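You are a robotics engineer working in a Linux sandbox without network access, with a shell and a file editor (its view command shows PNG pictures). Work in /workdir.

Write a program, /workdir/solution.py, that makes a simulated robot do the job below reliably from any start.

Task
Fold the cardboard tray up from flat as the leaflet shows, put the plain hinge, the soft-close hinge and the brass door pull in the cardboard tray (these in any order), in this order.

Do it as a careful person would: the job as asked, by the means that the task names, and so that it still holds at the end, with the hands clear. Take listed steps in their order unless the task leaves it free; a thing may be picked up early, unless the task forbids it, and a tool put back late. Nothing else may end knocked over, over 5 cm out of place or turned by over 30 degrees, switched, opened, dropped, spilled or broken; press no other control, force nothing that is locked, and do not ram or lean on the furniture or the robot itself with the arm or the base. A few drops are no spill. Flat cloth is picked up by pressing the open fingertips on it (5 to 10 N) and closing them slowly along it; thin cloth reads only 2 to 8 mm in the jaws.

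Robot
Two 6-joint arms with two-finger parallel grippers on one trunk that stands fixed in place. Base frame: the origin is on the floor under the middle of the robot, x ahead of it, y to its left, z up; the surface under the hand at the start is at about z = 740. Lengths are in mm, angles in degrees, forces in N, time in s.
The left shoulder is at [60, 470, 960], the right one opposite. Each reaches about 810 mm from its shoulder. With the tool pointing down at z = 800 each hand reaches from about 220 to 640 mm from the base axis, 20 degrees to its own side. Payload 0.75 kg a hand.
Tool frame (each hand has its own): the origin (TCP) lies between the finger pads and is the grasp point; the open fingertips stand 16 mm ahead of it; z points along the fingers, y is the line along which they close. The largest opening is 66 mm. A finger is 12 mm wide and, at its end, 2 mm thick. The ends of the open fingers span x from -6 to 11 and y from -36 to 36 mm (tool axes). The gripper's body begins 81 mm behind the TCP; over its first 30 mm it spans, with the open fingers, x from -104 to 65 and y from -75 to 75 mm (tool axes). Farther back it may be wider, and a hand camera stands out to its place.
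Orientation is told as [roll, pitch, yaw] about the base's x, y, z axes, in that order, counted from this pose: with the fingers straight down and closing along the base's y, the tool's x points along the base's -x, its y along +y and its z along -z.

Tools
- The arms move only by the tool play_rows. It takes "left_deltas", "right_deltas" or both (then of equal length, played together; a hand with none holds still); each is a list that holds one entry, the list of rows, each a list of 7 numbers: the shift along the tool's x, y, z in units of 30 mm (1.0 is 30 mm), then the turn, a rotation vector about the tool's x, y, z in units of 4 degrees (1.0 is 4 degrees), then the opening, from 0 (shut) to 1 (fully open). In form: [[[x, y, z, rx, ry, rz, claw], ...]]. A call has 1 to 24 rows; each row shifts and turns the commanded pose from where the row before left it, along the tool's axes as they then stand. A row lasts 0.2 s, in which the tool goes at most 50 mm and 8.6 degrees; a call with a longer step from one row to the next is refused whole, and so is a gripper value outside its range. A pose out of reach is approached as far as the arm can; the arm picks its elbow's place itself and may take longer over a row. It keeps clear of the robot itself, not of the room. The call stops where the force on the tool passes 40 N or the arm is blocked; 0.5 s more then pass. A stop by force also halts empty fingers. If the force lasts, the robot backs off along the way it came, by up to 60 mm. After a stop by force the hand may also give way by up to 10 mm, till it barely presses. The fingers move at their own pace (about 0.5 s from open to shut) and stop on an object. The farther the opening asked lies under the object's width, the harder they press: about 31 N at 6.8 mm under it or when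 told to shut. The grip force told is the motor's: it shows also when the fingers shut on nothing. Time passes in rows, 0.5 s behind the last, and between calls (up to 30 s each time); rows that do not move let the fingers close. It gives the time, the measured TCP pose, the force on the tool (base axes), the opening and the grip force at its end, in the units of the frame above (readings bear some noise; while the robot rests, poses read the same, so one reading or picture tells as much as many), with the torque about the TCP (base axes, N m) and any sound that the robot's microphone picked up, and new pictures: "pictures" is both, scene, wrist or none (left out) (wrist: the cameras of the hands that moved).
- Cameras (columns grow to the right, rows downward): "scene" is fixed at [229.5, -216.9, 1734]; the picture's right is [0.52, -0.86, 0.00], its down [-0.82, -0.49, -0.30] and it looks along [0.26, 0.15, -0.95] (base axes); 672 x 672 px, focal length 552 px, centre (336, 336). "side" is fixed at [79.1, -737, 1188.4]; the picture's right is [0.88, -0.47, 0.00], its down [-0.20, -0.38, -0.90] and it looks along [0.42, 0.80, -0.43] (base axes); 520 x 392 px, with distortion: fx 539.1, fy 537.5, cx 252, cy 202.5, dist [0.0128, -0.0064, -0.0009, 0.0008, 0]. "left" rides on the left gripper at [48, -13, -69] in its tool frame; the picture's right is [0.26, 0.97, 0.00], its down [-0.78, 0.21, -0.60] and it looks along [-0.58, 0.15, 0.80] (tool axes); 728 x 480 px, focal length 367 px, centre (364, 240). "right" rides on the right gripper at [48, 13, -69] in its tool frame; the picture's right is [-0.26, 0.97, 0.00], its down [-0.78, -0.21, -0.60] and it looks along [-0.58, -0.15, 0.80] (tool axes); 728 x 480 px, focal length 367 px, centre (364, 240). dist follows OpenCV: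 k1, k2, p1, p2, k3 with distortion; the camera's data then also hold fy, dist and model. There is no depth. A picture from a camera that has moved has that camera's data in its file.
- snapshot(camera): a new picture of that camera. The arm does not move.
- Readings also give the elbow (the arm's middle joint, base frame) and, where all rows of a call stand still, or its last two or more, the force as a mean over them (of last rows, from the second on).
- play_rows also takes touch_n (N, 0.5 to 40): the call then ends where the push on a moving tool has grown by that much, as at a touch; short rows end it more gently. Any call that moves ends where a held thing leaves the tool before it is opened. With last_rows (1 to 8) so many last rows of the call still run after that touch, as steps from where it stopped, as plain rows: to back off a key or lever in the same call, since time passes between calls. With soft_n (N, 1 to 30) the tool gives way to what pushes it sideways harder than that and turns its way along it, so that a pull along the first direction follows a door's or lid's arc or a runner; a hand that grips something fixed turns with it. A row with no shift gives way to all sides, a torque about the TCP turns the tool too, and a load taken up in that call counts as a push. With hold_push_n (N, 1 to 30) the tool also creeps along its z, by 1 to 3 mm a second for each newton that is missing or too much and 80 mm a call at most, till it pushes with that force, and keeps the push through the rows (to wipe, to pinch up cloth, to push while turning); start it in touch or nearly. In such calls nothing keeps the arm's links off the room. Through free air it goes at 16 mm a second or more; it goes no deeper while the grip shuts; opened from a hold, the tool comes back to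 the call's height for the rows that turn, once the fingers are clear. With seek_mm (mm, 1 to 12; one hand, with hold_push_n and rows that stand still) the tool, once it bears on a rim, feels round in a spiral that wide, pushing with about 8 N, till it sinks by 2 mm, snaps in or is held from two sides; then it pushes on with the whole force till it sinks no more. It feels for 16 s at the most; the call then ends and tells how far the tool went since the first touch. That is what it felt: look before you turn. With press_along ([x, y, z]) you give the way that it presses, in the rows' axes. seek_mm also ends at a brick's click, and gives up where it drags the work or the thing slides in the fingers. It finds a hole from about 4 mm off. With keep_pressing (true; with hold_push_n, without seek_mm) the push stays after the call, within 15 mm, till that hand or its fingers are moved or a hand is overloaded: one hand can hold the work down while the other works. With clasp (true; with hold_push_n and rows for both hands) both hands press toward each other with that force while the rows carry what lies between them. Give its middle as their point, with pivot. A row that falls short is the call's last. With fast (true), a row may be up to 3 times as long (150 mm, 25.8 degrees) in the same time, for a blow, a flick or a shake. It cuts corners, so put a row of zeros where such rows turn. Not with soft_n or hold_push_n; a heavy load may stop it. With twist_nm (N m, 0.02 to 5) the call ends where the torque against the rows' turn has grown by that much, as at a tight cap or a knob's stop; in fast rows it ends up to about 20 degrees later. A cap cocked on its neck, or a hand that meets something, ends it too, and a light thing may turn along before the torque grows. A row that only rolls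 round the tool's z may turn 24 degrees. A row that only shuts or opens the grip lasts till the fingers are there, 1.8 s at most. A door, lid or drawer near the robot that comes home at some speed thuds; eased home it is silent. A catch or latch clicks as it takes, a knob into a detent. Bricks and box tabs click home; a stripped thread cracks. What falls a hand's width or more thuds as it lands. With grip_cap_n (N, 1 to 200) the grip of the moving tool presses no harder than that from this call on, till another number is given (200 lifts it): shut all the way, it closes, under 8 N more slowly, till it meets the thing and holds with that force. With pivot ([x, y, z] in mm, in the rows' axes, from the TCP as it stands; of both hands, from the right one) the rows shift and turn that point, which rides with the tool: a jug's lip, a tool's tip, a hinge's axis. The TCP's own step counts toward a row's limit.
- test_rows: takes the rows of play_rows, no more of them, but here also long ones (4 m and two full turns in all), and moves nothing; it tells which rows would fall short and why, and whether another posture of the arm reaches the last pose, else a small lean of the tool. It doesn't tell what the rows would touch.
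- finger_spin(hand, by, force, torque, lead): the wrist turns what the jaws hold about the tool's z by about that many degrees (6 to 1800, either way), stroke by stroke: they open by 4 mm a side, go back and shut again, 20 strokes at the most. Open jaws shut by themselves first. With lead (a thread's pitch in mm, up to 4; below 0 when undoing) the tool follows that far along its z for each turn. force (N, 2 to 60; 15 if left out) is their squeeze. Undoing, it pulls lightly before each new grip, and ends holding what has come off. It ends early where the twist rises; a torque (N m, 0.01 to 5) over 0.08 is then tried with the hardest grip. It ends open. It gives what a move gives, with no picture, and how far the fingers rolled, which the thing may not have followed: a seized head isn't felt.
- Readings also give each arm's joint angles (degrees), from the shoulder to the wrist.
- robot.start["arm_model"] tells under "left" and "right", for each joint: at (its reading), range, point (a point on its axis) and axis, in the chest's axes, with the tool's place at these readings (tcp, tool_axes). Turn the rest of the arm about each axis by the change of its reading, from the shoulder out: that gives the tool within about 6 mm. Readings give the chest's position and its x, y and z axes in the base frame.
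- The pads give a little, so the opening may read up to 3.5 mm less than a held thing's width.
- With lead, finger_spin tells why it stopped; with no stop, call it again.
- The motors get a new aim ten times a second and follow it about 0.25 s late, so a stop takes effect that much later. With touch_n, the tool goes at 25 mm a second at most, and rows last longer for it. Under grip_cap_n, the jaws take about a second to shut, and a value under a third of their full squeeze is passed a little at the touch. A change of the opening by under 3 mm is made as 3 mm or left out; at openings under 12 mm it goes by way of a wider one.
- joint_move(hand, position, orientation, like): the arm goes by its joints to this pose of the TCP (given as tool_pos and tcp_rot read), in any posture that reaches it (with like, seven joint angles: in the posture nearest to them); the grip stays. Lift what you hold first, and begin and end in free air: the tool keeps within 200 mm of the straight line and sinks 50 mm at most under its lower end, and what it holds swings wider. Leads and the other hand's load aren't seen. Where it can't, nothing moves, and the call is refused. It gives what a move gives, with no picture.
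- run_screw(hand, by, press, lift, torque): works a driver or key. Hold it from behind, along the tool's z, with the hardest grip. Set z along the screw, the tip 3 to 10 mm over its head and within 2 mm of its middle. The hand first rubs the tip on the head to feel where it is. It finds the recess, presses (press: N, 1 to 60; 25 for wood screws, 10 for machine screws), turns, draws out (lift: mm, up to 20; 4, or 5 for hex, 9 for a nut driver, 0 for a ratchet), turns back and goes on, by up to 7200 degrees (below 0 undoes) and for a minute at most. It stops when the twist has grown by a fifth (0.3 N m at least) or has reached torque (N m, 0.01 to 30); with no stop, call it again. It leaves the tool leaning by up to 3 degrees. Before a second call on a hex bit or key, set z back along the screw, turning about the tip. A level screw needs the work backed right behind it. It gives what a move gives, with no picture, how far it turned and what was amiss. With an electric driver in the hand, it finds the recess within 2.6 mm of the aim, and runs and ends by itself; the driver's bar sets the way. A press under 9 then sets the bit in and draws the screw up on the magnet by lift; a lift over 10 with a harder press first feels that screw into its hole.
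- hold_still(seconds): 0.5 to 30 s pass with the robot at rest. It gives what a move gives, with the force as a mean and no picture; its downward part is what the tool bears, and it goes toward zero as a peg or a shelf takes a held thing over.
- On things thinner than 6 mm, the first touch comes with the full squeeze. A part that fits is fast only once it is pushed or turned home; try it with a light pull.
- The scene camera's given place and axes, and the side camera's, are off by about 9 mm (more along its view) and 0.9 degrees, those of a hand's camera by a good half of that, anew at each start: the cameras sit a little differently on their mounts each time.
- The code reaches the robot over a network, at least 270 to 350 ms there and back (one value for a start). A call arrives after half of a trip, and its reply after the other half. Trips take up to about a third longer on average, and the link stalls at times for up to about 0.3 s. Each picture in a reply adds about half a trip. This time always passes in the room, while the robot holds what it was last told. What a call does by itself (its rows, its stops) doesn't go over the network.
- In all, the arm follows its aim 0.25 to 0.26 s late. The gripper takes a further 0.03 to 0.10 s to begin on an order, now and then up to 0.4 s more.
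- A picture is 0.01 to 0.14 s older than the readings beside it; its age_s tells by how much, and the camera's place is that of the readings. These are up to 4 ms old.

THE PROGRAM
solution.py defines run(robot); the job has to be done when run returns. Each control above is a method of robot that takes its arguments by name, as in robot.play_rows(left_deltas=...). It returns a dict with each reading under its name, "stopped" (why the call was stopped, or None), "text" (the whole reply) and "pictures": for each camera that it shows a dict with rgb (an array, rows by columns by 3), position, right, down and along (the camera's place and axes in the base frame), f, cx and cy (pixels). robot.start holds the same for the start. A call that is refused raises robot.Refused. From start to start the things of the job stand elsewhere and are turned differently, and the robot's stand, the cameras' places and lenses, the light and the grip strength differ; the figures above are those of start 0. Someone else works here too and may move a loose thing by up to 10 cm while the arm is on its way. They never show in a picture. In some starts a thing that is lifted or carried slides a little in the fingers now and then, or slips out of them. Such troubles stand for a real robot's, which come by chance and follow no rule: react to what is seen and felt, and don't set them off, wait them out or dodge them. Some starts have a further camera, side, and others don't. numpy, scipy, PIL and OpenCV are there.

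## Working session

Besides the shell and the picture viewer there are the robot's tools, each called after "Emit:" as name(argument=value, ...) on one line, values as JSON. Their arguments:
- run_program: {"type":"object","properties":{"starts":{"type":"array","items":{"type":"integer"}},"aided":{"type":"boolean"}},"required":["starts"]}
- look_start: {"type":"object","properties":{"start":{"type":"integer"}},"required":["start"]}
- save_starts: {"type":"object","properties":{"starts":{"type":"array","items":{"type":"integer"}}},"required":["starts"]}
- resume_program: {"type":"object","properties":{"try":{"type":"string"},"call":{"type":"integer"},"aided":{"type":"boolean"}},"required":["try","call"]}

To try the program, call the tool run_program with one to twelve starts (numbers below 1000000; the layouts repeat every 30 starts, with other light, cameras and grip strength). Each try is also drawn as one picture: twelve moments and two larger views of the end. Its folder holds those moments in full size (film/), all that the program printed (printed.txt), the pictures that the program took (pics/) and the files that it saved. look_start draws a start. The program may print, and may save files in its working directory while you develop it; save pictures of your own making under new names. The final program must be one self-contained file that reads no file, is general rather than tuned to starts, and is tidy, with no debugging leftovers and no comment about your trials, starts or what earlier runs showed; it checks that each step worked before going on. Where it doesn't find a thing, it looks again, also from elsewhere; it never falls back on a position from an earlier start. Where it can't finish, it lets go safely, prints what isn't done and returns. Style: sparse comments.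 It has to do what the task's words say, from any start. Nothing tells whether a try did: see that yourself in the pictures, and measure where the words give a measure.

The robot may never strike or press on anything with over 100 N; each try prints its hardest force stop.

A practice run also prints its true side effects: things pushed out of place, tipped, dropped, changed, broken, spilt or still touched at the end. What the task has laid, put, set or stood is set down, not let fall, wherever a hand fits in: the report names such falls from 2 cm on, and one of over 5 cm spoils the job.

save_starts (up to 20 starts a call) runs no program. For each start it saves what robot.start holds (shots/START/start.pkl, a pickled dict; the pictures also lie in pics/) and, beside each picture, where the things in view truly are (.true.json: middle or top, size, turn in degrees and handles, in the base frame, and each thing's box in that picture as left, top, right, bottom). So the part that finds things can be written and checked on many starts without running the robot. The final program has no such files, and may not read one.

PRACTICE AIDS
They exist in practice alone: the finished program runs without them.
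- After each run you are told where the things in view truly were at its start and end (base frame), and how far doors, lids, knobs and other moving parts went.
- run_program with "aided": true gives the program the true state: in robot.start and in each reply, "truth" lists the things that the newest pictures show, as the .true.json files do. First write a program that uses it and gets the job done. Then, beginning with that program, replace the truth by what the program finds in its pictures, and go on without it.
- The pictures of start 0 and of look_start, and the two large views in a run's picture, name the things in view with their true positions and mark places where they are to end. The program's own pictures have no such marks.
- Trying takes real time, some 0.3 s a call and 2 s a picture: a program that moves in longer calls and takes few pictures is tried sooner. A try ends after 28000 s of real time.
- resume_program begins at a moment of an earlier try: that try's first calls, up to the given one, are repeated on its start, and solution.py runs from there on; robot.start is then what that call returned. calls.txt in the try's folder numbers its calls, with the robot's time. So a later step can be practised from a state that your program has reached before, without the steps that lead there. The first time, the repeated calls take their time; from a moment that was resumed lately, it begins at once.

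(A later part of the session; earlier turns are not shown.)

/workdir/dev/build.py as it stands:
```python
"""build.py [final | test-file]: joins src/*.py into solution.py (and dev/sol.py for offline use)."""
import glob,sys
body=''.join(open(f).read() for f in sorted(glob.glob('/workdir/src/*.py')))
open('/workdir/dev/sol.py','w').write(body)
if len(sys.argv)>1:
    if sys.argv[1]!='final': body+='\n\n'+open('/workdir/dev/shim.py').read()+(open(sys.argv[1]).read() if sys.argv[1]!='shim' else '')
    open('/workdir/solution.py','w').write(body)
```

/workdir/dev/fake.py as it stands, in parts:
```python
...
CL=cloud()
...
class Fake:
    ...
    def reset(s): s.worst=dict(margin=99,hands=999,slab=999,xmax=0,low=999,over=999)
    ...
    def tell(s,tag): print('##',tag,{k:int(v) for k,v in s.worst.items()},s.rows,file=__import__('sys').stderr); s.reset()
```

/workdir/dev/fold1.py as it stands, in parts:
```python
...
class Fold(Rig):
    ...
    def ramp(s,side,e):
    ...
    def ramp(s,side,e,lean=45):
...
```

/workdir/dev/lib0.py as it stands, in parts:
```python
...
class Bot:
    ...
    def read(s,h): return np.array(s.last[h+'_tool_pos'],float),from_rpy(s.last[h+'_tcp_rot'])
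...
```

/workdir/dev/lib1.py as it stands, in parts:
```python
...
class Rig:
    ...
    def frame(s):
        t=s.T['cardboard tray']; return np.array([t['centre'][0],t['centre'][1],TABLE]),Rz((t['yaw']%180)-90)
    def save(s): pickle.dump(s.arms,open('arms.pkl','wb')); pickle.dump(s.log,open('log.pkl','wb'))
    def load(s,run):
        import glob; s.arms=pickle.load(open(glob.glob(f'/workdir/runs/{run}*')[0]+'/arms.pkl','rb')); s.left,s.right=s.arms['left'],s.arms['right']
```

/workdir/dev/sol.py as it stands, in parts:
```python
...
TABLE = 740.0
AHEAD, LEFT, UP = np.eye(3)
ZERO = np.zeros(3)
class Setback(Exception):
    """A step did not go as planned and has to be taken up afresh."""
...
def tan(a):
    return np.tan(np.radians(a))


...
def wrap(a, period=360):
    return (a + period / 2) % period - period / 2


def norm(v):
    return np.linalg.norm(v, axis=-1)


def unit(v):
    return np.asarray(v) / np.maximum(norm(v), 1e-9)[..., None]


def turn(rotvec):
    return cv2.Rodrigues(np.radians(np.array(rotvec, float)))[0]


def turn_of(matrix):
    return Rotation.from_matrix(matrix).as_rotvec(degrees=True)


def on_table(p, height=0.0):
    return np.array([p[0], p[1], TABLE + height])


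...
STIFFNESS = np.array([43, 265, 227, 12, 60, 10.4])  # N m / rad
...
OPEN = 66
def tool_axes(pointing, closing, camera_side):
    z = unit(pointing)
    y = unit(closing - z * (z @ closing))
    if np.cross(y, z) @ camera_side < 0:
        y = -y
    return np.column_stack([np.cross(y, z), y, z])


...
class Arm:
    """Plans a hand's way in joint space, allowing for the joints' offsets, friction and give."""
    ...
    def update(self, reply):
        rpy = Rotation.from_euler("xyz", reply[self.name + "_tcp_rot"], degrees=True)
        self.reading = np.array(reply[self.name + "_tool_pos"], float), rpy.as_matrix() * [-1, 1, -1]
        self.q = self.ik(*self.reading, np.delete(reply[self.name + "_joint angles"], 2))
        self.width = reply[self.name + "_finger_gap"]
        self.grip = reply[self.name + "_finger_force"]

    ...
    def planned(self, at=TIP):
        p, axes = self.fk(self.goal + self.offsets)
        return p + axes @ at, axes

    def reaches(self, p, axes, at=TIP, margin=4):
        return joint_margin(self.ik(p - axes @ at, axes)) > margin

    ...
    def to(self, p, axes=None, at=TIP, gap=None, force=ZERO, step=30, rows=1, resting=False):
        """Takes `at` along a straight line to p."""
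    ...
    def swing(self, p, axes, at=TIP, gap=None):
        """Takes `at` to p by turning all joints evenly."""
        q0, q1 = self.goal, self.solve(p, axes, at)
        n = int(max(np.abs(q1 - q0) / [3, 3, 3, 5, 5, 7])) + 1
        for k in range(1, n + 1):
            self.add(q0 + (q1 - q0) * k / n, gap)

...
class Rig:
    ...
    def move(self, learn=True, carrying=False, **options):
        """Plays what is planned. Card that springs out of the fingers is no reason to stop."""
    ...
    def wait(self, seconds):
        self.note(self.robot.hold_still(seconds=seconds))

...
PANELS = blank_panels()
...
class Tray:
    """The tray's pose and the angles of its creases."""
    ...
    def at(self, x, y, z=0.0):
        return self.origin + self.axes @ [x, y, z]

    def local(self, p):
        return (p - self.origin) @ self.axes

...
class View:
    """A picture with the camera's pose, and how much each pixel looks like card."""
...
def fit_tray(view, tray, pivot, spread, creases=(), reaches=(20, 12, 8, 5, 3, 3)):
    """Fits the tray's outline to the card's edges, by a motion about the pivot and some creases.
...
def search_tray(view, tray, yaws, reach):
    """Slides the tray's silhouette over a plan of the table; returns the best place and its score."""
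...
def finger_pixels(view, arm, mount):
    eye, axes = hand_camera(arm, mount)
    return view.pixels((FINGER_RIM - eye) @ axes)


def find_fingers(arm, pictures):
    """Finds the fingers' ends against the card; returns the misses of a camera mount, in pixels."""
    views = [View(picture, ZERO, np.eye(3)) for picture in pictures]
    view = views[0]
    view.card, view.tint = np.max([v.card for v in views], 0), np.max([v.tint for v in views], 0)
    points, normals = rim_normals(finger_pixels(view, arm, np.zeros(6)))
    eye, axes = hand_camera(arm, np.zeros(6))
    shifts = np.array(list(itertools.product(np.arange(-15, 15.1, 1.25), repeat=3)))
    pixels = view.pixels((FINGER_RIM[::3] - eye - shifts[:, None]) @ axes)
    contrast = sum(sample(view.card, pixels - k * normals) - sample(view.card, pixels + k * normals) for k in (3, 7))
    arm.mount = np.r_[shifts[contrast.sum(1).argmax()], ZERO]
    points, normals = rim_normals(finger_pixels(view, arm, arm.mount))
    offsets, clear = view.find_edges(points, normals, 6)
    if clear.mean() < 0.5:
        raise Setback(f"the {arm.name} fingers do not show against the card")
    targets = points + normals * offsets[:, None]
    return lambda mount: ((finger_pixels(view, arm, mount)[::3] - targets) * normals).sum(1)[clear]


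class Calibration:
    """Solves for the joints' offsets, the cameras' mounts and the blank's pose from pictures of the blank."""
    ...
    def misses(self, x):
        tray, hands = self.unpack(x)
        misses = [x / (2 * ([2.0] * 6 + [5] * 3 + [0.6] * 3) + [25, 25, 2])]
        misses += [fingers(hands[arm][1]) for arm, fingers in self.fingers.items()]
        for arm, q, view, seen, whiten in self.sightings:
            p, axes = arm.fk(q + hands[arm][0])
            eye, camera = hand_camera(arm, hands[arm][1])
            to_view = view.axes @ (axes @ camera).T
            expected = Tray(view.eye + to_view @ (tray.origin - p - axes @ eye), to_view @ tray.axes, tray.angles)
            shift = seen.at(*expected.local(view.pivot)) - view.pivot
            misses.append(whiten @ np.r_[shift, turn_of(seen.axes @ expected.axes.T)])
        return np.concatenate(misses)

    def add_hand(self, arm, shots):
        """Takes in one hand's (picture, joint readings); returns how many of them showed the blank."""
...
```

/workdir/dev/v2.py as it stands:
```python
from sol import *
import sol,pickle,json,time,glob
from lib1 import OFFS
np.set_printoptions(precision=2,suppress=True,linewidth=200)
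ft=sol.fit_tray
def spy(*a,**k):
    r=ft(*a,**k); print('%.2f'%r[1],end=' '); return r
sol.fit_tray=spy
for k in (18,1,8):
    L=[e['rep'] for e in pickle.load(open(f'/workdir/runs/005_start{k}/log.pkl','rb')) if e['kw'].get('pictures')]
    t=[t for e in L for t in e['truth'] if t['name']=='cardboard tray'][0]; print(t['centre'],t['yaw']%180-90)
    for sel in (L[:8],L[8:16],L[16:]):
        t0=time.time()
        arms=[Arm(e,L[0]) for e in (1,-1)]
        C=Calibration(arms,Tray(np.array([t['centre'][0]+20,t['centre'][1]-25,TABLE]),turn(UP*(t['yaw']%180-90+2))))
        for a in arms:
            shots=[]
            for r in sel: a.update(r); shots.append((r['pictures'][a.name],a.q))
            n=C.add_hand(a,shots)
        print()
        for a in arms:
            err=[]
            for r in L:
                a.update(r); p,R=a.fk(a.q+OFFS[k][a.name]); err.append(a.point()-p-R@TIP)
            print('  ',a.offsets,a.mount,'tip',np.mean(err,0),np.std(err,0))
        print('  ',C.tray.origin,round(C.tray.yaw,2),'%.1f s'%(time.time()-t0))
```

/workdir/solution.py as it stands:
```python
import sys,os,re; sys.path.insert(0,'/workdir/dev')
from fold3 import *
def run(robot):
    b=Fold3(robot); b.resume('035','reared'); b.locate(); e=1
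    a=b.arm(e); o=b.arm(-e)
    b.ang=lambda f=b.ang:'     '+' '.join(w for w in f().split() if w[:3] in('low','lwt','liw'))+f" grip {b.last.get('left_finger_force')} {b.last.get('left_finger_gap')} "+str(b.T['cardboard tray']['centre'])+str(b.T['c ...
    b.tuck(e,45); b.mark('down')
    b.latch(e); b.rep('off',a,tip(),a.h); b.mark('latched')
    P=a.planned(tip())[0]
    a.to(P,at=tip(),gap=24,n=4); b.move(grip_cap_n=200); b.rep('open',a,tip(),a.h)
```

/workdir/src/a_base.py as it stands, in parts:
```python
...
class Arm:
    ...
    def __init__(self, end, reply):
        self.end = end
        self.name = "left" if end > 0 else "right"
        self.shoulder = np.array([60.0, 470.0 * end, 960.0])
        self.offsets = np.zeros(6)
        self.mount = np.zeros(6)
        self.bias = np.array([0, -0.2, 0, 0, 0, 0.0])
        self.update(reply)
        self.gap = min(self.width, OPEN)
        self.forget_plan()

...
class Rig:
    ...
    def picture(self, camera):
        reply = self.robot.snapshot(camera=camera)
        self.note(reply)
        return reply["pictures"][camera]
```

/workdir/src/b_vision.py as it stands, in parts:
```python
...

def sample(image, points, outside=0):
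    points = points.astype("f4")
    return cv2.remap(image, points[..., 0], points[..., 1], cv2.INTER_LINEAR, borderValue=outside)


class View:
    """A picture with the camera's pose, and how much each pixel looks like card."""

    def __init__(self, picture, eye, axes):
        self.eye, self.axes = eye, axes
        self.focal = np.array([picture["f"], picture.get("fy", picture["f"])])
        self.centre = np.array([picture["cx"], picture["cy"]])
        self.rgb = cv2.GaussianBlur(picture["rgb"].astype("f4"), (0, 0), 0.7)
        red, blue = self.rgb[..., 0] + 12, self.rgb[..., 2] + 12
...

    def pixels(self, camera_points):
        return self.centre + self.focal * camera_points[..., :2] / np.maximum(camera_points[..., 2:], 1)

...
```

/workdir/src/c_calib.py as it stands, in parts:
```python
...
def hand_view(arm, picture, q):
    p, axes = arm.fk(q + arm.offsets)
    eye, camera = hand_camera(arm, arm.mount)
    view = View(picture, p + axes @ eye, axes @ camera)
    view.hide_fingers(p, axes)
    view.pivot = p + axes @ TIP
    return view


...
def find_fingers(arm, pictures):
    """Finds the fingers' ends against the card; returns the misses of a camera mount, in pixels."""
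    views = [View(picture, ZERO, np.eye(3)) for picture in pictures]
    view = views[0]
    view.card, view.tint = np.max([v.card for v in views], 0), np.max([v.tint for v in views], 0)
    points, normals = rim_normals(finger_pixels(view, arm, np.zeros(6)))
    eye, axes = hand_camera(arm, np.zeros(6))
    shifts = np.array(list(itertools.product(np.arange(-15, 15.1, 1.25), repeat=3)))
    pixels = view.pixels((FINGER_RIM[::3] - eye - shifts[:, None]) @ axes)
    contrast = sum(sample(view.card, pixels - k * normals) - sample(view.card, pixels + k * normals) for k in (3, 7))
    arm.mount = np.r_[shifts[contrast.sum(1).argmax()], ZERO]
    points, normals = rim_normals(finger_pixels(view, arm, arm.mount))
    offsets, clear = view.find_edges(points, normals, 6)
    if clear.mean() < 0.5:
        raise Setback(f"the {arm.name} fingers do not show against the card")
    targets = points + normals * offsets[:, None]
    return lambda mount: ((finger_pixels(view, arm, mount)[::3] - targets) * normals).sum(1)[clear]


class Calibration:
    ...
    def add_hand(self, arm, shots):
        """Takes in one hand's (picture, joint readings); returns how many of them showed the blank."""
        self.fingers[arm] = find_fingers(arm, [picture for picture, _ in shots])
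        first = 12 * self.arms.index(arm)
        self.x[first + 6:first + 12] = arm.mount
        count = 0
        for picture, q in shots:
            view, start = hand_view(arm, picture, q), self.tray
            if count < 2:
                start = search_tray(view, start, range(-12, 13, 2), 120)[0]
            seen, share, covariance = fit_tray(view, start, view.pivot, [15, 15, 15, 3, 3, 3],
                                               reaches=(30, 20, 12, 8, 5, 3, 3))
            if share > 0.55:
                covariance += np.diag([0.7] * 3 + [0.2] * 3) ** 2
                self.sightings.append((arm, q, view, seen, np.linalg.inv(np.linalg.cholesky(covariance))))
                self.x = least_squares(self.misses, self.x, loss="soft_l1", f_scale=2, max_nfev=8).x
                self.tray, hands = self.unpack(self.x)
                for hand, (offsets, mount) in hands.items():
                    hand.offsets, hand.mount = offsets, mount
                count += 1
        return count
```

```bash
cd /workdir/dev; cat > v3.py <<'EOF'
from sol import *
import sol,pickle
from PIL import Image
out=[]
for k in (18,1,8):
    L=[e['rep'] for e in pickle.load(open(f'/workdir/runs/005_start{k}/log.pkl','rb')) if e['kw'].get('pictures')]
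    row=[]
    for e in (1,-1):
        a=Arm(e,L[0]); pics=[r['pictures'][a.name] for r in L[:24]]
        try: find_fingers(a,pics)
        except Setback as x: print(x)
        V=[View(p,ZERO,np.eye(3)) for p in pics]; print(a.mount,[round(v.neutral,2) for v in V[:10]])
        im=(np.max([v.card for v in V],0)[...,None]*[200,200,200]).astype('u1').copy()
        for u in finger_pixels(V[0],a,a.mount)[::3]: cv2.circle(im,(int(u[0]),int(u[1])),1,(255,0,0),-1)
        row.append(im)
    out.append(np.hstack(row))
Image.fromarray(np.vstack(out)).save('a.png')
EOF
python3 v3.py
```

```text
the left fingers do not show against the card
[-2.5  -8.75 12.5   0.    0.    0.  ] [np.float32(0.16), np.float32(0.06), np.float32(0.08), np.float32(0.08), np.float32(0.06), np.float32(0.08), np.float32(0.08), np.float32(0.06), np.float32(0.06), np.float32(0.06)]
the right fingers do not show against the card
[  5.    10.   -11.25   0.     0.     0.  ] [np.float32(0.04), np.float32(0.04), np.float32(0.04), np.float32(0.06), np.float32(0.04), np.float32(0.04), np.float32(0.04), np.float32(0.04), np.float32(0.04), np.float32(0.04)]
the left fingers do not show against the card
[ 3.75  6.25 15.    0.    0.    0.  ] [np.float32(0.04), np.float32(0.03), np.float32(0.04), np.float32(0.04), np.float32(0.04), np.float32(0.03), np.float32(0.04), np.float32(0.04), np.float32(0.03), np.float32(0.04)]
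the right fingers do not show against the card
[-1.25  0.    3.75  0.    0.    0.  ] [np.float32(-0.01), np.float32(-0.01), np.float32(-0.01), np.float32(-0.01), np.float32(0.01), np.float32(-0.01), np.float32(-0.01), np.float32(0.01), np.float32(-0.01), np.float32(-0.01)]
the left fingers do not show against the card
[2.5  0.   1.25 0.   0.   0.  ] [np.float32(0.06), np.float32(0.06), np.float32(0.06), np.float32(0.08), np.float32(0.08), np.float32(0.06), np.float32(0.06), np.float32(0.08), np.float32(0.06), np.float32(0.06)]
the right fingers do not show against the card
[  6.25  11.25 -13.75   0.     0.     0.  ] [np.float32(0.04), np.float32(0.06), np.float32(0.03), np.float32(0.04), np.float32(0.04), np.float32(0.06), np.float32(0.04), np.float32(0.03), np.float32(0.03), np.float32(0.03)]
```

View /workdir/dev/a.png

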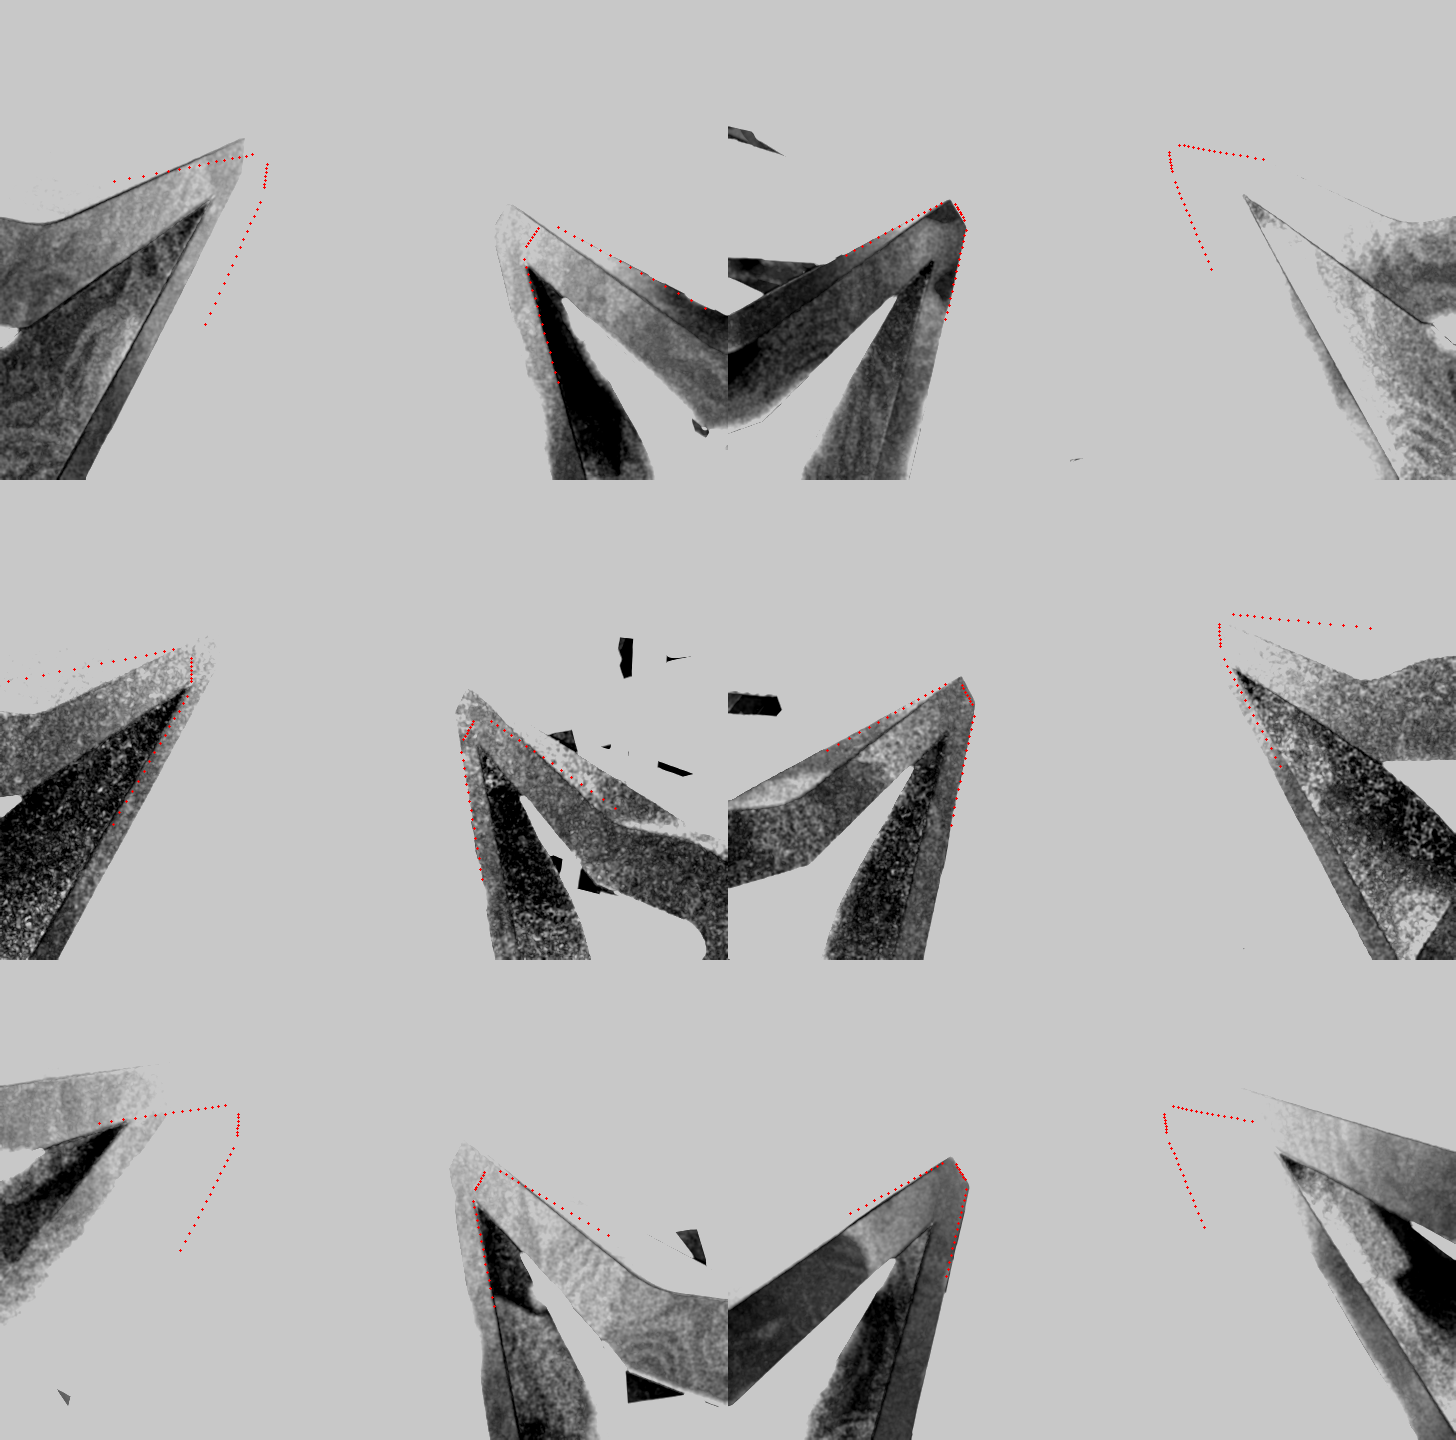

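```bash
cd /workdir; python3 - <<'EOF'
s=open('src/b_vision.py').read()
i=s.index("class View:"); j=s.index("    def pixels(")
s=s[:i]+'''def neutral_warmth(picture):
    """The log of red over blue on the grey table."""
    rgb = cv2.GaussianBlur(picture["rgb"].astype("f4"), (0, 0), 1.2)
    warmth, light = np.log((rgb[..., 0] + 12) / (rgb[..., 2] + 12)), rgb.mean(2)
    counts, bins = np.histogram(warmth[(light > 50) & (light < 150)], 30, (-0.3, 0.2))
    return bins[np.convolve(counts, [1, 2, 3, 2, 1], "same").argmax()] + 0.01


class View:
    """A picture with the camera's pose, and how much each pixel looks like card."""

    def __init__(self, picture, neutral, eye=ZERO, axes=np.eye(3)):
        self.eye, self.axes, self.neutral = eye, axes, neutral
        self.focal = np.array([picture["f"], picture.get("fy", picture["f"])])
        self.centre = np.array([picture["cx"], picture["cy"]])
        self.rgb = cv2.GaussianBlur(picture["rgb"].astype("f4"), (0, 0), 0.7)
        red, blue = self.rgb[..., 0] + 12, (self.rgb[..., 2] + 12) * np.exp(neutral)
        self.tint = (red - blue).astype("f4")
        self.card = cv2.GaussianBlur(ramp(np.log(red / blue), 0.14, 0.26) * ramp(self.tint, 10, 20), (0, 0), 0.6)
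        self.hidden = np.zeros_like(self.tint)

'''+s[j:]
s=s.replace('''def sample(''','''def ramp(image, low, high):
    return np.clip((image - low) / (high - low), 0, 1).astype("f4")


def sample(''')
open('src/b_vision.py','w').write(s)
s=open('src/c_calib.py').read()
s=s.replace("View(picture, p + axes @ eye, axes @ camera)","View(picture, arm.neutral, p + axes @ eye, axes @ camera)")
s=s.replace("[View(picture, ZERO, np.eye(3)) for","[View(picture, arm.neutral) for")
s=s.replace("""    view.card, view.tint = np.max([v.card for v in views], 0), np.max([v.tint for v in views], 0)
""","""    view.tint = np.max([v.tint for v in views], 0)
    view.card = ramp(view.tint, 20, 40)
""")
s=s.replace("""        self.fingers[arm] = find""","""        arm.neutral = np.median([neutral_warmth(picture) for picture, _ in shots])
        self.fingers[arm] = find""")
open('src/c_calib.py','w').write(s)
s=open('src/a_base.py').read()
s=s.replace("""        self.mount = np.zeros(6)
""","""        self.mount, self.neutral = np.zeros(6), 0.0
""")
open('src/a_base.py','w').write(s)
EOF
cd dev; python3 build.py; python3 v2.py
```

```text
[444.0, -6.0, 741.0] 10.0
0.97 1.00 0.96 0.99 1.00 1.00 0.98 0.98 1.00 0.97 1.00 0.97 1.00 0.97 0.99 1.00 
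   [ 0.84 -0.04 -0.16 -1.46 -1.19  1.34] [-2.75 -3.11  3.57 -0.34  0.47 -0.33] tip [ 2.28 -0.76  0.55] [0.11 0.31 0.3 ]
   [-0.22 -0.11 -0.17  0.51 -0.21  0.62] [-2.15  2.9   2.58  0.34  0.01  0.22] tip [ 1.69 -0.73  0.49] [0.09 0.28 0.19]
   [446.67  -6.94 740.  ] 9.96 5.3 s
0.99 0.96 0.93 1.00 0.92 0.99 0.99 0.99 1.00 1.00 0.99 1.00 0.99 1.00 0.98 1.00 
   [ 0.72 -0.13  0.07 -1.39 -1.13  1.24] [-2.37 -3.    3.41 -0.3   0.27 -0.32] tip [1.83 0.74 0.14] [0.06 0.19 0.09]
   [-0.08 -0.07 -0.15  0.51 -0.37  0.85] [-2.12  2.55  2.44  0.17  0.02  0.1 ] tip [1.24 0.53 0.18] [0.21 0.33 0.29]
   [446.06  -5.52 740.  ] 9.98 5.1 s
0.76 0.91 1.00 1.00 0.99 0.81 0.97 0.97 0.98 1.00 0.96 1.00 0.98 0.99 0.96 0.99 
   [ 0.74 -0.28  0.24 -1.34 -1.21  1.24] [-2.55 -3.02  3.63 -0.31  0.33 -0.3 ] tip [1.26 0.85 0.56] [0.1  0.15 0.07]
   [-0.01 -0.02 -0.25  0.59 -0.18  0.75] [-1.98  2.85  2.64  0.32 -0.15  0.2 ] tip [0.6  1.04 0.16] [0.1  0.2  0.18]
   [445.74  -5.08 740.  ] 9.98 5.4 s
[416.0, 42.0, 741.0] 11.0
1.00 0.96 0.99 0.98 0.99 0.90 0.85 0.99 1.00 0.98 1.00 0.99 1.00 0.97 1.00 0.98 
   [ 1.08 -0.18  0.34 -3.48 -1.49 -1.05] [ 4.98  3.37 -2.69 -0.47  0.18 -0.32] tip [1.59 2.44 0.93] [0.29 0.33 0.19]
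   [-0.15 -0.2  -0.18  1.71 -1.15  1.19] [ 0.16  1.37 -4.63 -0.6   0.16  0.12] tip [2.05 2.07 0.45] [0.53 0.55 0.27]
   [418.31  44.58 740.  ] 11.06 4.9 s
0.99 0.99 0.99 0.98 0.97 0.98 0.99 1.00 0.89 0.99 0.97 0.99 0.99 0.99 1.00 0.99 
   [ 1.33 -0.29  0.55 -3.65 -1.65 -0.44] [ 5.15  3.51 -2.72 -0.37  0.11 -0.32] tip [0.03 1.77 0.67] [0.51 0.29 0.22]
   [-0.   -0.13 -0.25  1.45 -1.16  1.11] [ 0.02  1.54 -4.71 -0.55  0.29  0.18] tip [1.76 2.66 0.05] [0.53 0.66 0.33]
   [416.86  44.23 740.  ] 11.4 4.6 s
0.99 0.98 0.98 1.00 0.99 0.94 1.00 0.67 0.84 1.00 0.98 0.98 1.00 0.99 0.99 1.00 
   [ 0.99  0.2  -0.12 -3.31 -1.35 -1.07] [ 5.34  3.36 -2.51 -0.43 -0.11 -0.39] tip [3.22 1.5  0.34] [0.29 0.38 0.18]
   [-0.21 -0.02 -0.47  1.43 -1.12  0.99] [ 0.1   1.61 -4.64 -0.52  0.22  0.21] tip [3.79 1.68 0.2 ] [0.58 0.8  0.41]
   [419.83  43.17 740.  ] 11.25 4.3 s
[438.0, 51.0, 741.0] 13.0
0.97 1.00 1.00 1.00 1.00 0.96 0.99 0.99 0.97 0.99 0.98 0.99 0.99 1.00 0.99 0.99 
   [ 0.01 -0.03 -0.23  1.08 -1.47 -0.68] [-6.28 12.84  5.17  0.25  0.05 -0.17] tip [ 3.99 -2.8   0.25] [0.3  0.56 0.48]
   [-0.14  0.02 -0.31 -0.24 -0.1   0.36] [-6.05 -1.8   7.49  0.11  0.8  -0.1 ] tip [ 3.45 -2.7   0.08] [0.21 0.4  0.09]
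   [442.68  48.06 740.  ] 12.5 4.6 s
1.00 0.99 1.00 1.00 1.00 0.99 0.97 1.00 1.00 0.99 1.00 0.99 1.00 1.00 0.98 0.96 
   [ 0.27 -0.06 -0.28  1.   -1.43 -0.71] [-6.24 12.75  5.25  0.16 -0.   -0.15] tip [ 3.02 -4.33  0.67] [0.33 0.67 0.52]
   [-0.07 -0.67  0.85 -0.35 -0.57  0.7 ] [-5.79 -2.18  7.39 -0.09  0.66 -0.15] tip [ 1.07 -4.38  0.59] [0.58 0.46 0.25]
   [440.84  46.31 740.  ] 12.1 4.4 s
0.98 0.98 0.99 0.97 1.00 0.99 0.98 0.99 0.97 1.00 1.00 0.97 0.97 1.00 0.99 1.00 
   [ 0.07 -0.36  0.25  1.12 -1.54 -0.44] [-6.27 12.88  5.26  0.26  0.04 -0.16] tip [ 1.77 -2.07  0.46] [0.2  0.33 0.27]
   [ 0.02 -0.12 -0.09 -0.23 -0.15  0.35] [-5.97 -2.1   7.27 -0.01  0.81 -0.17] tip [ 1.86 -1.92  0.32] [0.11 0.22 0.03]
   [440.53  48.54 740.  ] 12.65 4.3 s
```

```bash
cd /workdir; python3 - <<'EOF'
s=open('src/c_calib.py').read()
s=s.replace("np.arange(-15, 15.1, 1.25)","np.arange(-18, 18.1, 1.25)").replace("[2.0] * 6 + [5] * 3","[1.2, 0.6, 0.6, 2.5, 2, 2] + [5] * 3")
open('src/c_calib.py','w').write(s)
EOF
cat > src/d_station.py <<'EOF'


# ---------------------------------------------------------------- the work station

# Fingertip's x, y and height from the middle of the blank's end; lean across and inward; spin.
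CALIBRATION_POSES = [(0, 60, 230, 0, 10, 0), (0, 0, 75, 0, 10, 0), (-50, 20, 130, 10, 0, -45),
                     (-70, 0, 120, 0, 10, -90), (-30, 40, 110, -15, 25, -70), (-70, -40, 130, 25, 20, -90),
                     (30, 30, 130, 20, 5, 25), (10, 70, 120, -15, 25, 10)]


class Station(Rig):
    """Keeps the hands, the cameras and the tray in one frame."""

    def __init__(self, robot):
        super().__init__(robot)
        self.tray = Tray(np.array([440, 0, TABLE]), np.eye(3))
        self.scene_fix = np.zeros(6)

    def lift(self, arm, height):
        p = arm.planned()[0]
        if p[2] < TABLE + height - 1:
            arm.to(on_table(p, height))

    def stow(self, *arms):
        """Takes the hands out of the scene camera's way."""
        for arm in arms or self.arms.values():
            self.lift(arm, 130)
            arm.swing(np.array([220, 520 * arm.end, 950]), tool_axes(-UP, LEFT, -AHEAD), gap=OPEN)
        self.move()

    def scene_view(self):
        picture = self.picture("scene")
        axes = np.column_stack([picture["right"], picture["down"], picture["along"]])
        return View(picture, neutral_warmth(picture), picture["position"] + self.scene_fix[:3],
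                    turn(self.scene_fix[3:]) @ axes)

    def settle(self, tray, pivot):
        """Takes the tray as seen near the pivot, standing level."""
        axes = turn(UP * wrap(tray.yaw, 180))
        self.tray = Tray(pivot - axes @ (tray.local(pivot) * (1 if abs(wrap(tray.yaw)) < 90 else [-1, -1, 1])),
                         axes, tray.angles)

    def survey(self):
        """Finds the tray in the scene camera's picture, wherever it lies; returns that view."""
        self.stow()
        view = self.scene_view()
        flat = not any(self.tray.angles.values())
        tray = Tray(np.array([440, 0, TABLE]), np.eye(3) if flat else self.tray.axes, self.tray.angles)
        tray, score = search_tray(view, tray, range(-88, 90, 4) if flat else range(-48, 49, 4), 270)
        tray, share, _ = fit_tray(view, tray, tray.origin, [10, 10, 0.1, 0.01, 0.01, 4], reaches=(6, 4, 3, 3))
        if score < 0.4 or share < 0.4:
            raise Setback("the scene camera does not show the tray")
        self.tray = tray
        return view

    def within_reach(self, arm, p, radius):
        away = (p - arm.shoulder) * [1, 1, 0]
        return p - unit(away) * max(0, norm(away) - radius)

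    def calibration_shots(self, arm):
        shots, outward = [], self.tray.y * arm.end
        for x, y, height, across, inward, spin in CALIBRATION_POSES:
            p = self.within_reach(arm, self.tray.at(x, arm.end * (150 + y), height), 540)
            p[0] = np.clip(p[0], 300, 490)
            camera_side = turn(-UP * spin * arm.end) @ outward
            axes = tool_axes(-UP + self.tray.x * tan(across) - outward * tan(inward), np.cross(camera_side, UP),
                             camera_side)
            if arm.reaches(p, axes):
                arm.swing(p, axes, gap=OPEN)
                self.move()
                shots.append((self.picture(arm.name), arm.q))
        self.stow(arm)
        return shots

    def calibrate(self):
        """Works out from pictures of the flat blank where the fingertips and the cameras truly are."""
        self.survey()
        before = self.tray
        shots = {arm: self.calibration_shots(arm) for arm in self.arms.values()}
        view = self.survey()
        if norm(self.tray.origin - before.origin) > 3 or abs(self.tray.yaw - before.yaw) > 1:
            raise Setback("the blank was moved")
        seen, calibration = self.tray, Calibration(shots, self.tray)
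        for arm in shots:
            if calibration.add_hand(arm, shots[arm]) < 4:
                raise Setback(f"the {arm.name} camera shows too little of the blank")
        self.tray = calibration.tray
        seen = fit_tray(view, seen, seen.origin, [10, 10, 12, 0.6, 0.6, 2], reaches=(4, 3, 3))[0]
        correction = self.tray.axes @ seen.axes.T
        self.scene_fix = np.r_[self.tray.origin + correction @ (view.eye - seen.origin) - view.eye,
                               turn_of(correction)]
EOF
cat > dev/shim.py <<'EOF'
# ======== development shim
import pickle,glob,traceback,sys
np.set_printoptions(precision=1,suppress=True,linewidth=220)
class Spy:
    def __init__(s,robot):
        s.robot=robot; s.start=robot.start; s.n=0; s.T={}; s.log=[]; s.job=None; s.Refused=robot.Refused; s.see(robot.start); s.tag=''
    def see(s,r): s.T.update({t['name']:t for t in r.get('truth',[])})
    def __getattr__(s,name):
        def call(**k):
            r=getattr(s.robot,name)(**k); s.n+=1; s.see(r)
            for l in r['text'].split('\n'):
                if any(w in l for w in ('reach','heard','short','clear')): print('  >',l[:160])
            if r['stopped']: print('  STOP',s.n,r['stopped'][:100])
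            if name=='snapshot' and s.job:
                import cv2
                p=dict(r['pictures'][k['camera']]); p['png']=cv2.imencode('.png',p.pop('rgb'))[1]
                j=s.job
                s.log.append(dict(n=s.n,cam=k['camera'],tag=s.tag,pic=p,rep={a:b for a,b in r.items() if a not in('pictures','text')},T=dict(s.T),
                    cal={e:(a.offsets,a.mount,a.neutral) for e,a in j.arms.items()},fix=j.scene_fix,tray=(j.tray.origin,j.tray.axes,j.tray.angles)))
            return r
        return call
    def angles(s):
        out={}
        for n,t in s.T.items():
            w=n.split()[2:]
            if 'now' in t and n.startswith('cardboard'):
                g={'front':-1,'back':1,'left':1,'right':-1}
                k=('wall',g[w[0]]) if len(w)==2 else ('ear',g[w[1]],g[w[0]]) if w[2]=='ear' else ({'outer':'outer','wall':'top','inner':'inner'}[w[1]],g[w[0]])
                out[k]=t['now']
        return out
    def tray(s):
        t=s.T['cardboard tray']; return Tray(np.array([*t['centre'][:2],TABLE]),turn(UP*(t['yaw']%180-90)),{**dict.fromkeys(list(PANELS)[1:],0.0),**s.angles()})
    def save(s): pickle.dump(s.log,open('log.pkl','wb'))
    def mark(s,name):
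        j=s.job; d={k:v for k,v in j.__dict__.items() if k not in('robot',) and not callable(v)}
        pickle.dump((pack(d),s.n),open(name+'.pkl','wb')); print(f'== {name}: call {s.n}')
    def resume(s,run,name):
        d,s.n=pickle.load(open(glob.glob(f'/workdir/runs/{run}*')[0]+f'/{name}.pkl','rb')); s.job.__dict__.update(unpack(d))
def pack(v):
    if type(v).__name__ in ('Arm','Tray','Thing'): return ('@',type(v).__name__,pack(v.__dict__))
    if isinstance(v,dict): return {k:pack(x) for k,x in v.items()}
    if isinstance(v,list): return [pack(x) for x in v]
    return v
def unpack(v):
    if isinstance(v,tuple) and len(v)==3 and isinstance(v[0],str) and v[0]=='@':
        o=object.__new__(globals()[v[1]]); o.__dict__.update(unpack(v[2])); return o
    if isinstance(v,dict): return {k:unpack(x) for k,x in v.items()}
    if isinstance(v,list): return [unpack(x) for x in v]
    return v
def short(k): return k[0][0]+''.join('-+'[v>0] for v in k[1:])
def run(robot):
    spy=Spy(robot)
    try: test(spy)
    except Exception: traceback.print_exc(file=sys.stdout)
    spy.save()
EOF
cat > dev/x1.py <<'EOF'
def test(spy):
    j=spy.job=Station(spy); j.calibrate(); t=spy.tray()
    print(j.tray.origin,j.tray.yaw,t.origin,t.yaw,j.scene_fix)
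    for a in j.arms.values(): print(a.offsets,a.mount)
    spy.mark('cal')
    for name,e in (('plain hinge',-1),('soft-close hinge',-1),('brass door pull',1)):
        T=spy.T.get(name); print(name,T and (T['centre'],T['yaw']))
        if not T: continue
        a=j.arms[e]; c=on_table(T['centre']); out=unit((c-a.shoulder)*[1,1,0]); spy.tag=name
        for back,h,spin in ((60,130,0),(25,60,0),(25,60,70)):
            d=turn(UP*spin*e)@out; p=c-d*back+UP*h
            for lean in (0,15,30):
                R=tool_axes(-UP+out*tan(lean),np.cross(d,UP),-d)
                if a.reaches(p,R): a.swing(p,R); j.move(); j.picture(a.name); break
        j.stow(a)
    if abs(t.origin[0]-444)<2 and abs(t.origin[1]+6)<2:
        L,Rr=j.arms[1],j.arms[-1]; spy.tag='profile'
        L.swing(np.array([400,150,800.]),tool_axes(-UP-LEFT*1.3,AHEAD,UP)); j.move()
        for gap in (0,66):
          for side in (-AHEAD,-LEFT):
            Rr.swing(np.array([400,-40,790.]),tool_axes(-UP,np.cross(side,UP),side),gap=gap); j.move(); j.wait(.5); j.picture('left')
EOF
cd dev; python3 build.py x1.py; cat > fake2.py <<'EOF'
"""Offline dry run of the moves of dev/sol.py with a perfect robot."""
from fake import Fake,CL,dist
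import sol,sys,numpy as np
np.set_printoptions(precision=1,suppress=True,linewidth=200)
def make(cls,tray=(402,0,-8),k=18,ff=False):
    r=Fake(k,tray); j=cls(r); j.tray=sol.Tray(np.array([tray[0],tray[1],740.]),sol.turn(sol.UP*tray[2]))
    if not ff: sol.STIFFNESS[:]=10**8
    return r,j
EOF
cat > f6.py <<'EOF'
from fake2 import *
for tray in [(368,-124,10),(515,-40,11),(384,147,-7),(415,132,-32),(414,4,-38),(496,96,-29),(426,-88,15)]:
    r,j=make(sol.Station,tray); j.stow(); r.reset()
    n=[len(j.calibration_shots(a)) for a in j.arms.values()]; r.tell(f'{tray} {n}')
for k in range(0,30,3):
    r,j=make(sol.Station,k=k); j.stow(); r.tell('stow')
EOF
python3 f6.py
```

```text
## (368, -124, 10) [8, 8] {'margin': 32, 'hands': 374, 'slab': 61, 'xmax': 462, 'low': 133, 'over': 164} 248
## (515, -40, 11) [8, 8] {'margin': 28, 'hands': 462, 'slab': 151, 'xmax': 562, 'low': 132, 'over': 163} 256
## (384, 147, -7) [8, 8] {'margin': 30, 'hands': 361, 'slab': 67, 'xmax': 465, 'low': 132, 'over': 165} 242
## (415, 132, -32) [8, 8] {'margin': 25, 'hands': 339, 'slab': 58, 'xmax': 570, 'low': 132, 'over': 162} 288
## (414, 4, -38) [8, 8] {'margin': 10, 'hands': 403, 'slab': 59, 'xmax': 571, 'low': 131, 'over': 163} 299
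## (496, 96, -29) [8, 8] {'margin': 25, 'hands': 389, 'slab': 84, 'xmax': 568, 'low': 132, 'over': 139} 259
## (426, -88, 15) [8, 8] {'margin': 31, 'hands': 393, 'slab': 73, 'xmax': 540, 'low': 132, 'over': 162} 260
## stow {'margin': 31, 'hands': 148, 'slab': 192, 'xmax': 322, 'low': 285, 'over': 394} 26
## stow {'margin': 32, 'hands': 293, 'slab': 192, 'xmax': 361, 'low': 285, 'over': 356} 26
## stow {'margin': 30, 'hands': 125, 'slab': 192, 'xmax': 352, 'low': 285, 'over': 355} 26
## stow {'margin': 38, 'hands': 241, 'slab': 192, 'xmax': 414, 'low': 285, 'over': 328} 24
## stow {'margin': 31, 'hands': 317, 'slab': 192, 'xmax': 375, 'low': 285, 'over': 338} 28
## stow {'margin': 30, 'hands': 183, 'slab': 192, 'xmax': 372, 'low': 285, 'over': 348} 29
## stow {'margin': 38, 'hands': 155, 'slab': 192, 'xmax': 385, 'low': 285, 'over': 332} 24
## stow {'margin': 36, 'hands': 214, 'slab': 192, 'xmax': 375, 'low': 285, 'over': 335} 25
## stow {'margin': 36, 'hands': 197, 'slab': 192, 'xmax': 367, 'low': 285, 'over': 312} 24
## stow {'margin': 28, 'hands': 262, 'slab': 192, 'xmax': 412, 'low': 285, 'over': 402} 27
```

Emit:
run_program(starts=[18,12], aided=true)

```text
start 18: the program ran to its end; ended at 6 s after 2 calls; force stops 0; side effects: none; picture: runs/043_start18/film.png
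truly, at the start (base frame, mm): cardboard tray middle [444.0, -6.0, 741.0], turned -80.0 degrees; plain hinge middle [343.0, -306.0, 750.0], turned -1.0 degrees; cardboard tray inside top [448.0, -5.0, 742.0], turned -80.0 degrees; soft-close hinge middle [554.0, -272.0, 754.0], turned -169.0 degrees; brass door pull middle [368.0, 429.0, 754.0], turned -5.0 degrees; cardboard tray right front ear middle [374.0, -156.0, 741.0], turned to 0.0 degrees (shut 90.0, open 0.0); cardboard tray right outer wall middle [467.0, -136.0, 741.0], turned to 0.0 degrees (shut 90.0, open 0.0); cardboard tray right wall top middle [472.0, -164.0, 741.0], turned to 0.0 degrees (shut 90.0, open 0.0); cardboard tray left front ear middle [326.0, 110.0, 741.0], turned to 0.0 degrees (shut 90.0, open 0.0); cardboard tray right inner wall middle [477.0, -191.0, 741.0], turned to 0.0 degrees (shut 90.0, open 0.0); cardboard tray left outer wall middle [421.0, 124.0, 741.0], turned to 0.0 degrees (shut 90.0, open 0.0); cardboard tray left wall top middle [416.0, 152.0, 741.0], turned to 0.0 degrees (shut 90.0, open 0.0); cardboard tray front wall middle [349.0, -23.0, 741.0], turned to 0.0 degrees (shut 90.0, open 0.0); cardboard tray left inner wall middle [411.0, 179.0, 741.0], turned to 0.0 degrees (shut 90.0, open 0.0); cardboard tray right back ear middle [562.0, -122.0, 741.0], turned to 0.0 degrees (shut 90.0, open 0.0); cardboard tray left back ear middle [515.0, 144.0, 741.0], turned to 0.0 degrees (shut 90.0, open 0.0)
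truly, at the end (base frame, mm): cardboard tray middle [444.0, -6.0, 741.0], turned -80.0 degrees; plain hinge middle [343.0, -306.0, 750.0], turned -1.0 degrees; cardboard tray inside top [448.0, -5.0, 742.0], turned -80.0 degrees; soft-close hinge middle [554.0, -272.0, 754.0], turned -169.0 degrees; brass door pull middle [368.0, 429.0, 754.0], turned -5.0 degrees
truly, parts that move: cardboard tray right front ear turns from 90 (shut) to 0 (open) degrees: 0 at the start, 0 to 0 on the way, 0 at the end; cardboard tray right outer wall turns from 90 (shut) to 0 (open) degrees: 0 at the start, 0 to 0 on the way, 0 at the end; cardboard tray right wall top turns from 90 (shut) to 0 (open) degrees: 0 at the start, 0 to 0 on the way, 0 at the end; cardboard tray left front ear turns from 90 (shut) to 0 (open) degrees: 0 at the start, 0 to 0 on the way, 0 at the end; cardboard tray right inner wall turns from 90 (shut) to 0 (open) degrees: 0 at the start, 0 to 0 on the way, 0 at the end; cardboard tray left outer wall turns from 90 (shut) to 0 (open) degrees: 0 at the start, 0 to 0 on the way, 0 at the end; cardboard tray left wall top turns from 90 (shut) to 0 (open) degrees: 0 at the start, 0 to 0 on the way, 0 at the end; cardboard tray front wall turns from 90 (shut) to 0 (open) degrees: 0 at the start, 0 to 0 on the way, 0 at the end
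Traceback (most recent call last):
  File "solution.py", line 752, in run
    try: test(spy)
         ~~~~^^^^^
  File "solution.py", line 756, in test
    j=spy.job=Station(spy); j.calibrate(); t=spy.tray()
                            ~~~~~~~~~~~^^
  File "solution.py", line 683, in calibrate
    self.survey()
    ~~~~~~~~~~~^^
  File "solution.py", line 652, in survey
    view = self.scene_view()
  File "solution.py", line 638, in scene_view
    picture = self.picture("scene")
  File "solution.py", line 264, in picture
    self.note(reply)
    ~~~~~~~~~^^^^^^^
  File "solution.py", line 220, in note
    arm.update(reply)
    ~~~~~~~~~~^^^^^^^
  File "solution.py", line 111, in update
    rpy = Rotation.from_euler("xyz", reply[self.name + "_tcp_rot"], degrees=True)
                                     ~~~~~^^^^^^^^^^^^^^^^^^^^^^^^
KeyError: 'left_tcp_rot'

start 12: the program ran to its end; ended at 8 s after 3 calls; force stops 0; side effects: none; picture: runs/043_start12/film.png
truly, at the start (base frame, mm): cardboard tray middle [404.0, -126.0, 741.0], turned -103.0 degrees; plain hinge middle [360.0, -323.0, 752.0], turned -50.0 degrees; cardboard tray inside top [408.0, -127.0, 742.0], turned -103.0 degrees; soft-close hinge middle [599.0, -327.0, 754.0], turned 67.0 degrees; brass door pull middle [635.0, 371.0, 754.0], turned 81.0 degrees; cardboard tray left front ear middle [342.0, 28.0, 741.0], turned to 0.0 degrees (shut 90.0, open 0.0); cardboard tray left wall top middle [440.0, 30.0, 741.0], turned to 0.0 degrees (shut 90.0, open 0.0); cardboard tray left inner wall middle [447.0, 58.0, 741.0], turned to 0.0 degrees (shut 90.0, open 0.0); cardboard tray left outer wall middle [434.0, 3.0, 741.0], turned to 0.0 degrees (shut 90.0, open 0.0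); cardboard tray right inner wall middle [361.0, -309.0, 741.0], turned to 0.0 degrees (shut 90.0, open 0.0); cardboard tray front wall middle [309.0, -104.0, 741.0], turned to 0.0 degrees (shut 90.0, open 0.0); cardboard tray right wall top middle [367.0, -282.0, 741.0], turned to -0.0 degrees (shut 90.0, open 0.0); cardboard tray right back ear middle [466.0, -279.0, 741.0], turned to 0.0 degrees (shut 90.0, open 0.0); cardboard tray right outer wall middle [374.0, -254.0, 741.0], turned to -0.0 degrees (shut 90.0, open 0.0); cardboard tray left back ear middle [528.0, -16.0, 741.0], turned to 0.0 degrees (shut 90.0, open 0.0); cardboard tray right front ear middle [280.0, -236.0, 741.0], turned to 0.0 degrees (shut 90.0, open 0.0)
truly, at the end (base frame, mm): cardboard tray middle [404.0, -126.0, 741.0], turned -103.0 degrees; plain hinge middle [360.0, -323.0, 752.0], turned -50.0 degrees; cardboard tray inside top [408.0, -127.0, 742.0], turned -103.0 degrees; soft-close hinge middle [599.0, -327.0, 754.0], turned 67.0 degrees; brass door pull middle [635.0, 371.0, 754.0], turned 81.0 degrees; cardboard tray right inner wall middle [361.0, -309.0, 741.0], turned to 0.0 degrees (shut 90.0, open 0.0); cardboard tray right wall top middle [367.0, -282.0, 741.0], turned to -0.0 degrees (shut 90.0, open 0.0); cardboard tray right front ear middle [280.0, -236.0, 741.0], turned to 0.0 degrees (shut 90.0, open 0.0); cardboard tray right outer wall middle [374.0, -254.0, 741.0], turned to -0.0 degrees (shut 90.0, open 0.0); cardboard tray right back ear middle [466.0, -279.0, 741.0], turned to 0.0 degrees (shut 90.0, open 0.0)
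truly, parts that move: cardboard tray left front ear turns from 90 (shut) to 0 (open) degrees: 0 at the start, 0 to 0 on the way, 0 at the end; cardboard tray left wall top turns from 90 (shut) to 0 (open) degrees: 0 at the start, 0 to 0 on the way, 0 at the end; cardboard tray left inner wall turns from 90 (shut) to 0 (open) degrees: 0 at the start, 0 to 0 on the way, 0 at the end; cardboard tray left outer wall turns from 90 (shut) to 0 (open) degrees: 0 at the start, 0 to 0 on the way, 0 at the end; cardboard tray right inner wall turns from 90 (shut) to 0 (open) degrees: 0 at the start, 0 to 0 on the way, 0 at the end; cardboard tray front wall turns from 90 (shut) to 0 (open) degrees: 0 at the start, 0 to 0 on the way, 0 at the end; cardboard tray right wall top turns from 90 (shut) to 0 (open) degrees: -0 at the start, -0 to -0 on the way, -0 at the end; cardboard tray right back ear turns from 90 (shut) to 0 (open) degrees: 0 at the start, 0 to 0 on the way, 0 at the end
Traceback (most recent call last):
  File "solution.py", line 752, in run
    try: test(spy)
         ~~~~^^^^^
  File "solution.py", line 756, in test
    j=spy.job=Station(spy); j.calibrate(); t=spy.tray()
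                            ~~~~~~~~~~~^^
  File "solution.py", line 683, in calibrate
    self.survey()
    ~~~~~~~~~~~^^
  File "solution.py", line 652, in survey
    view = self.scene_view()
  File "solution.py", line 638, in scene_view
    picture = self.picture("scene")
  File "solution.py", line 264, in picture
    self.note(reply)
    ~~~~~~~~~^^^^^^^
  File "solution.py", line 220, in note
    arm.update(reply)
    ~~~~~~~~~~^^^^^^^
  File "solution.py", line 111, in update
    rpy = Rotation.from_euler("xyz", reply[self.name + "_tcp_rot"], degrees=True)
                                     ~~~~~^^^^^^^^^^^^^^^^^^^^^^^^
KeyError: 'left_tcp_rot'
```

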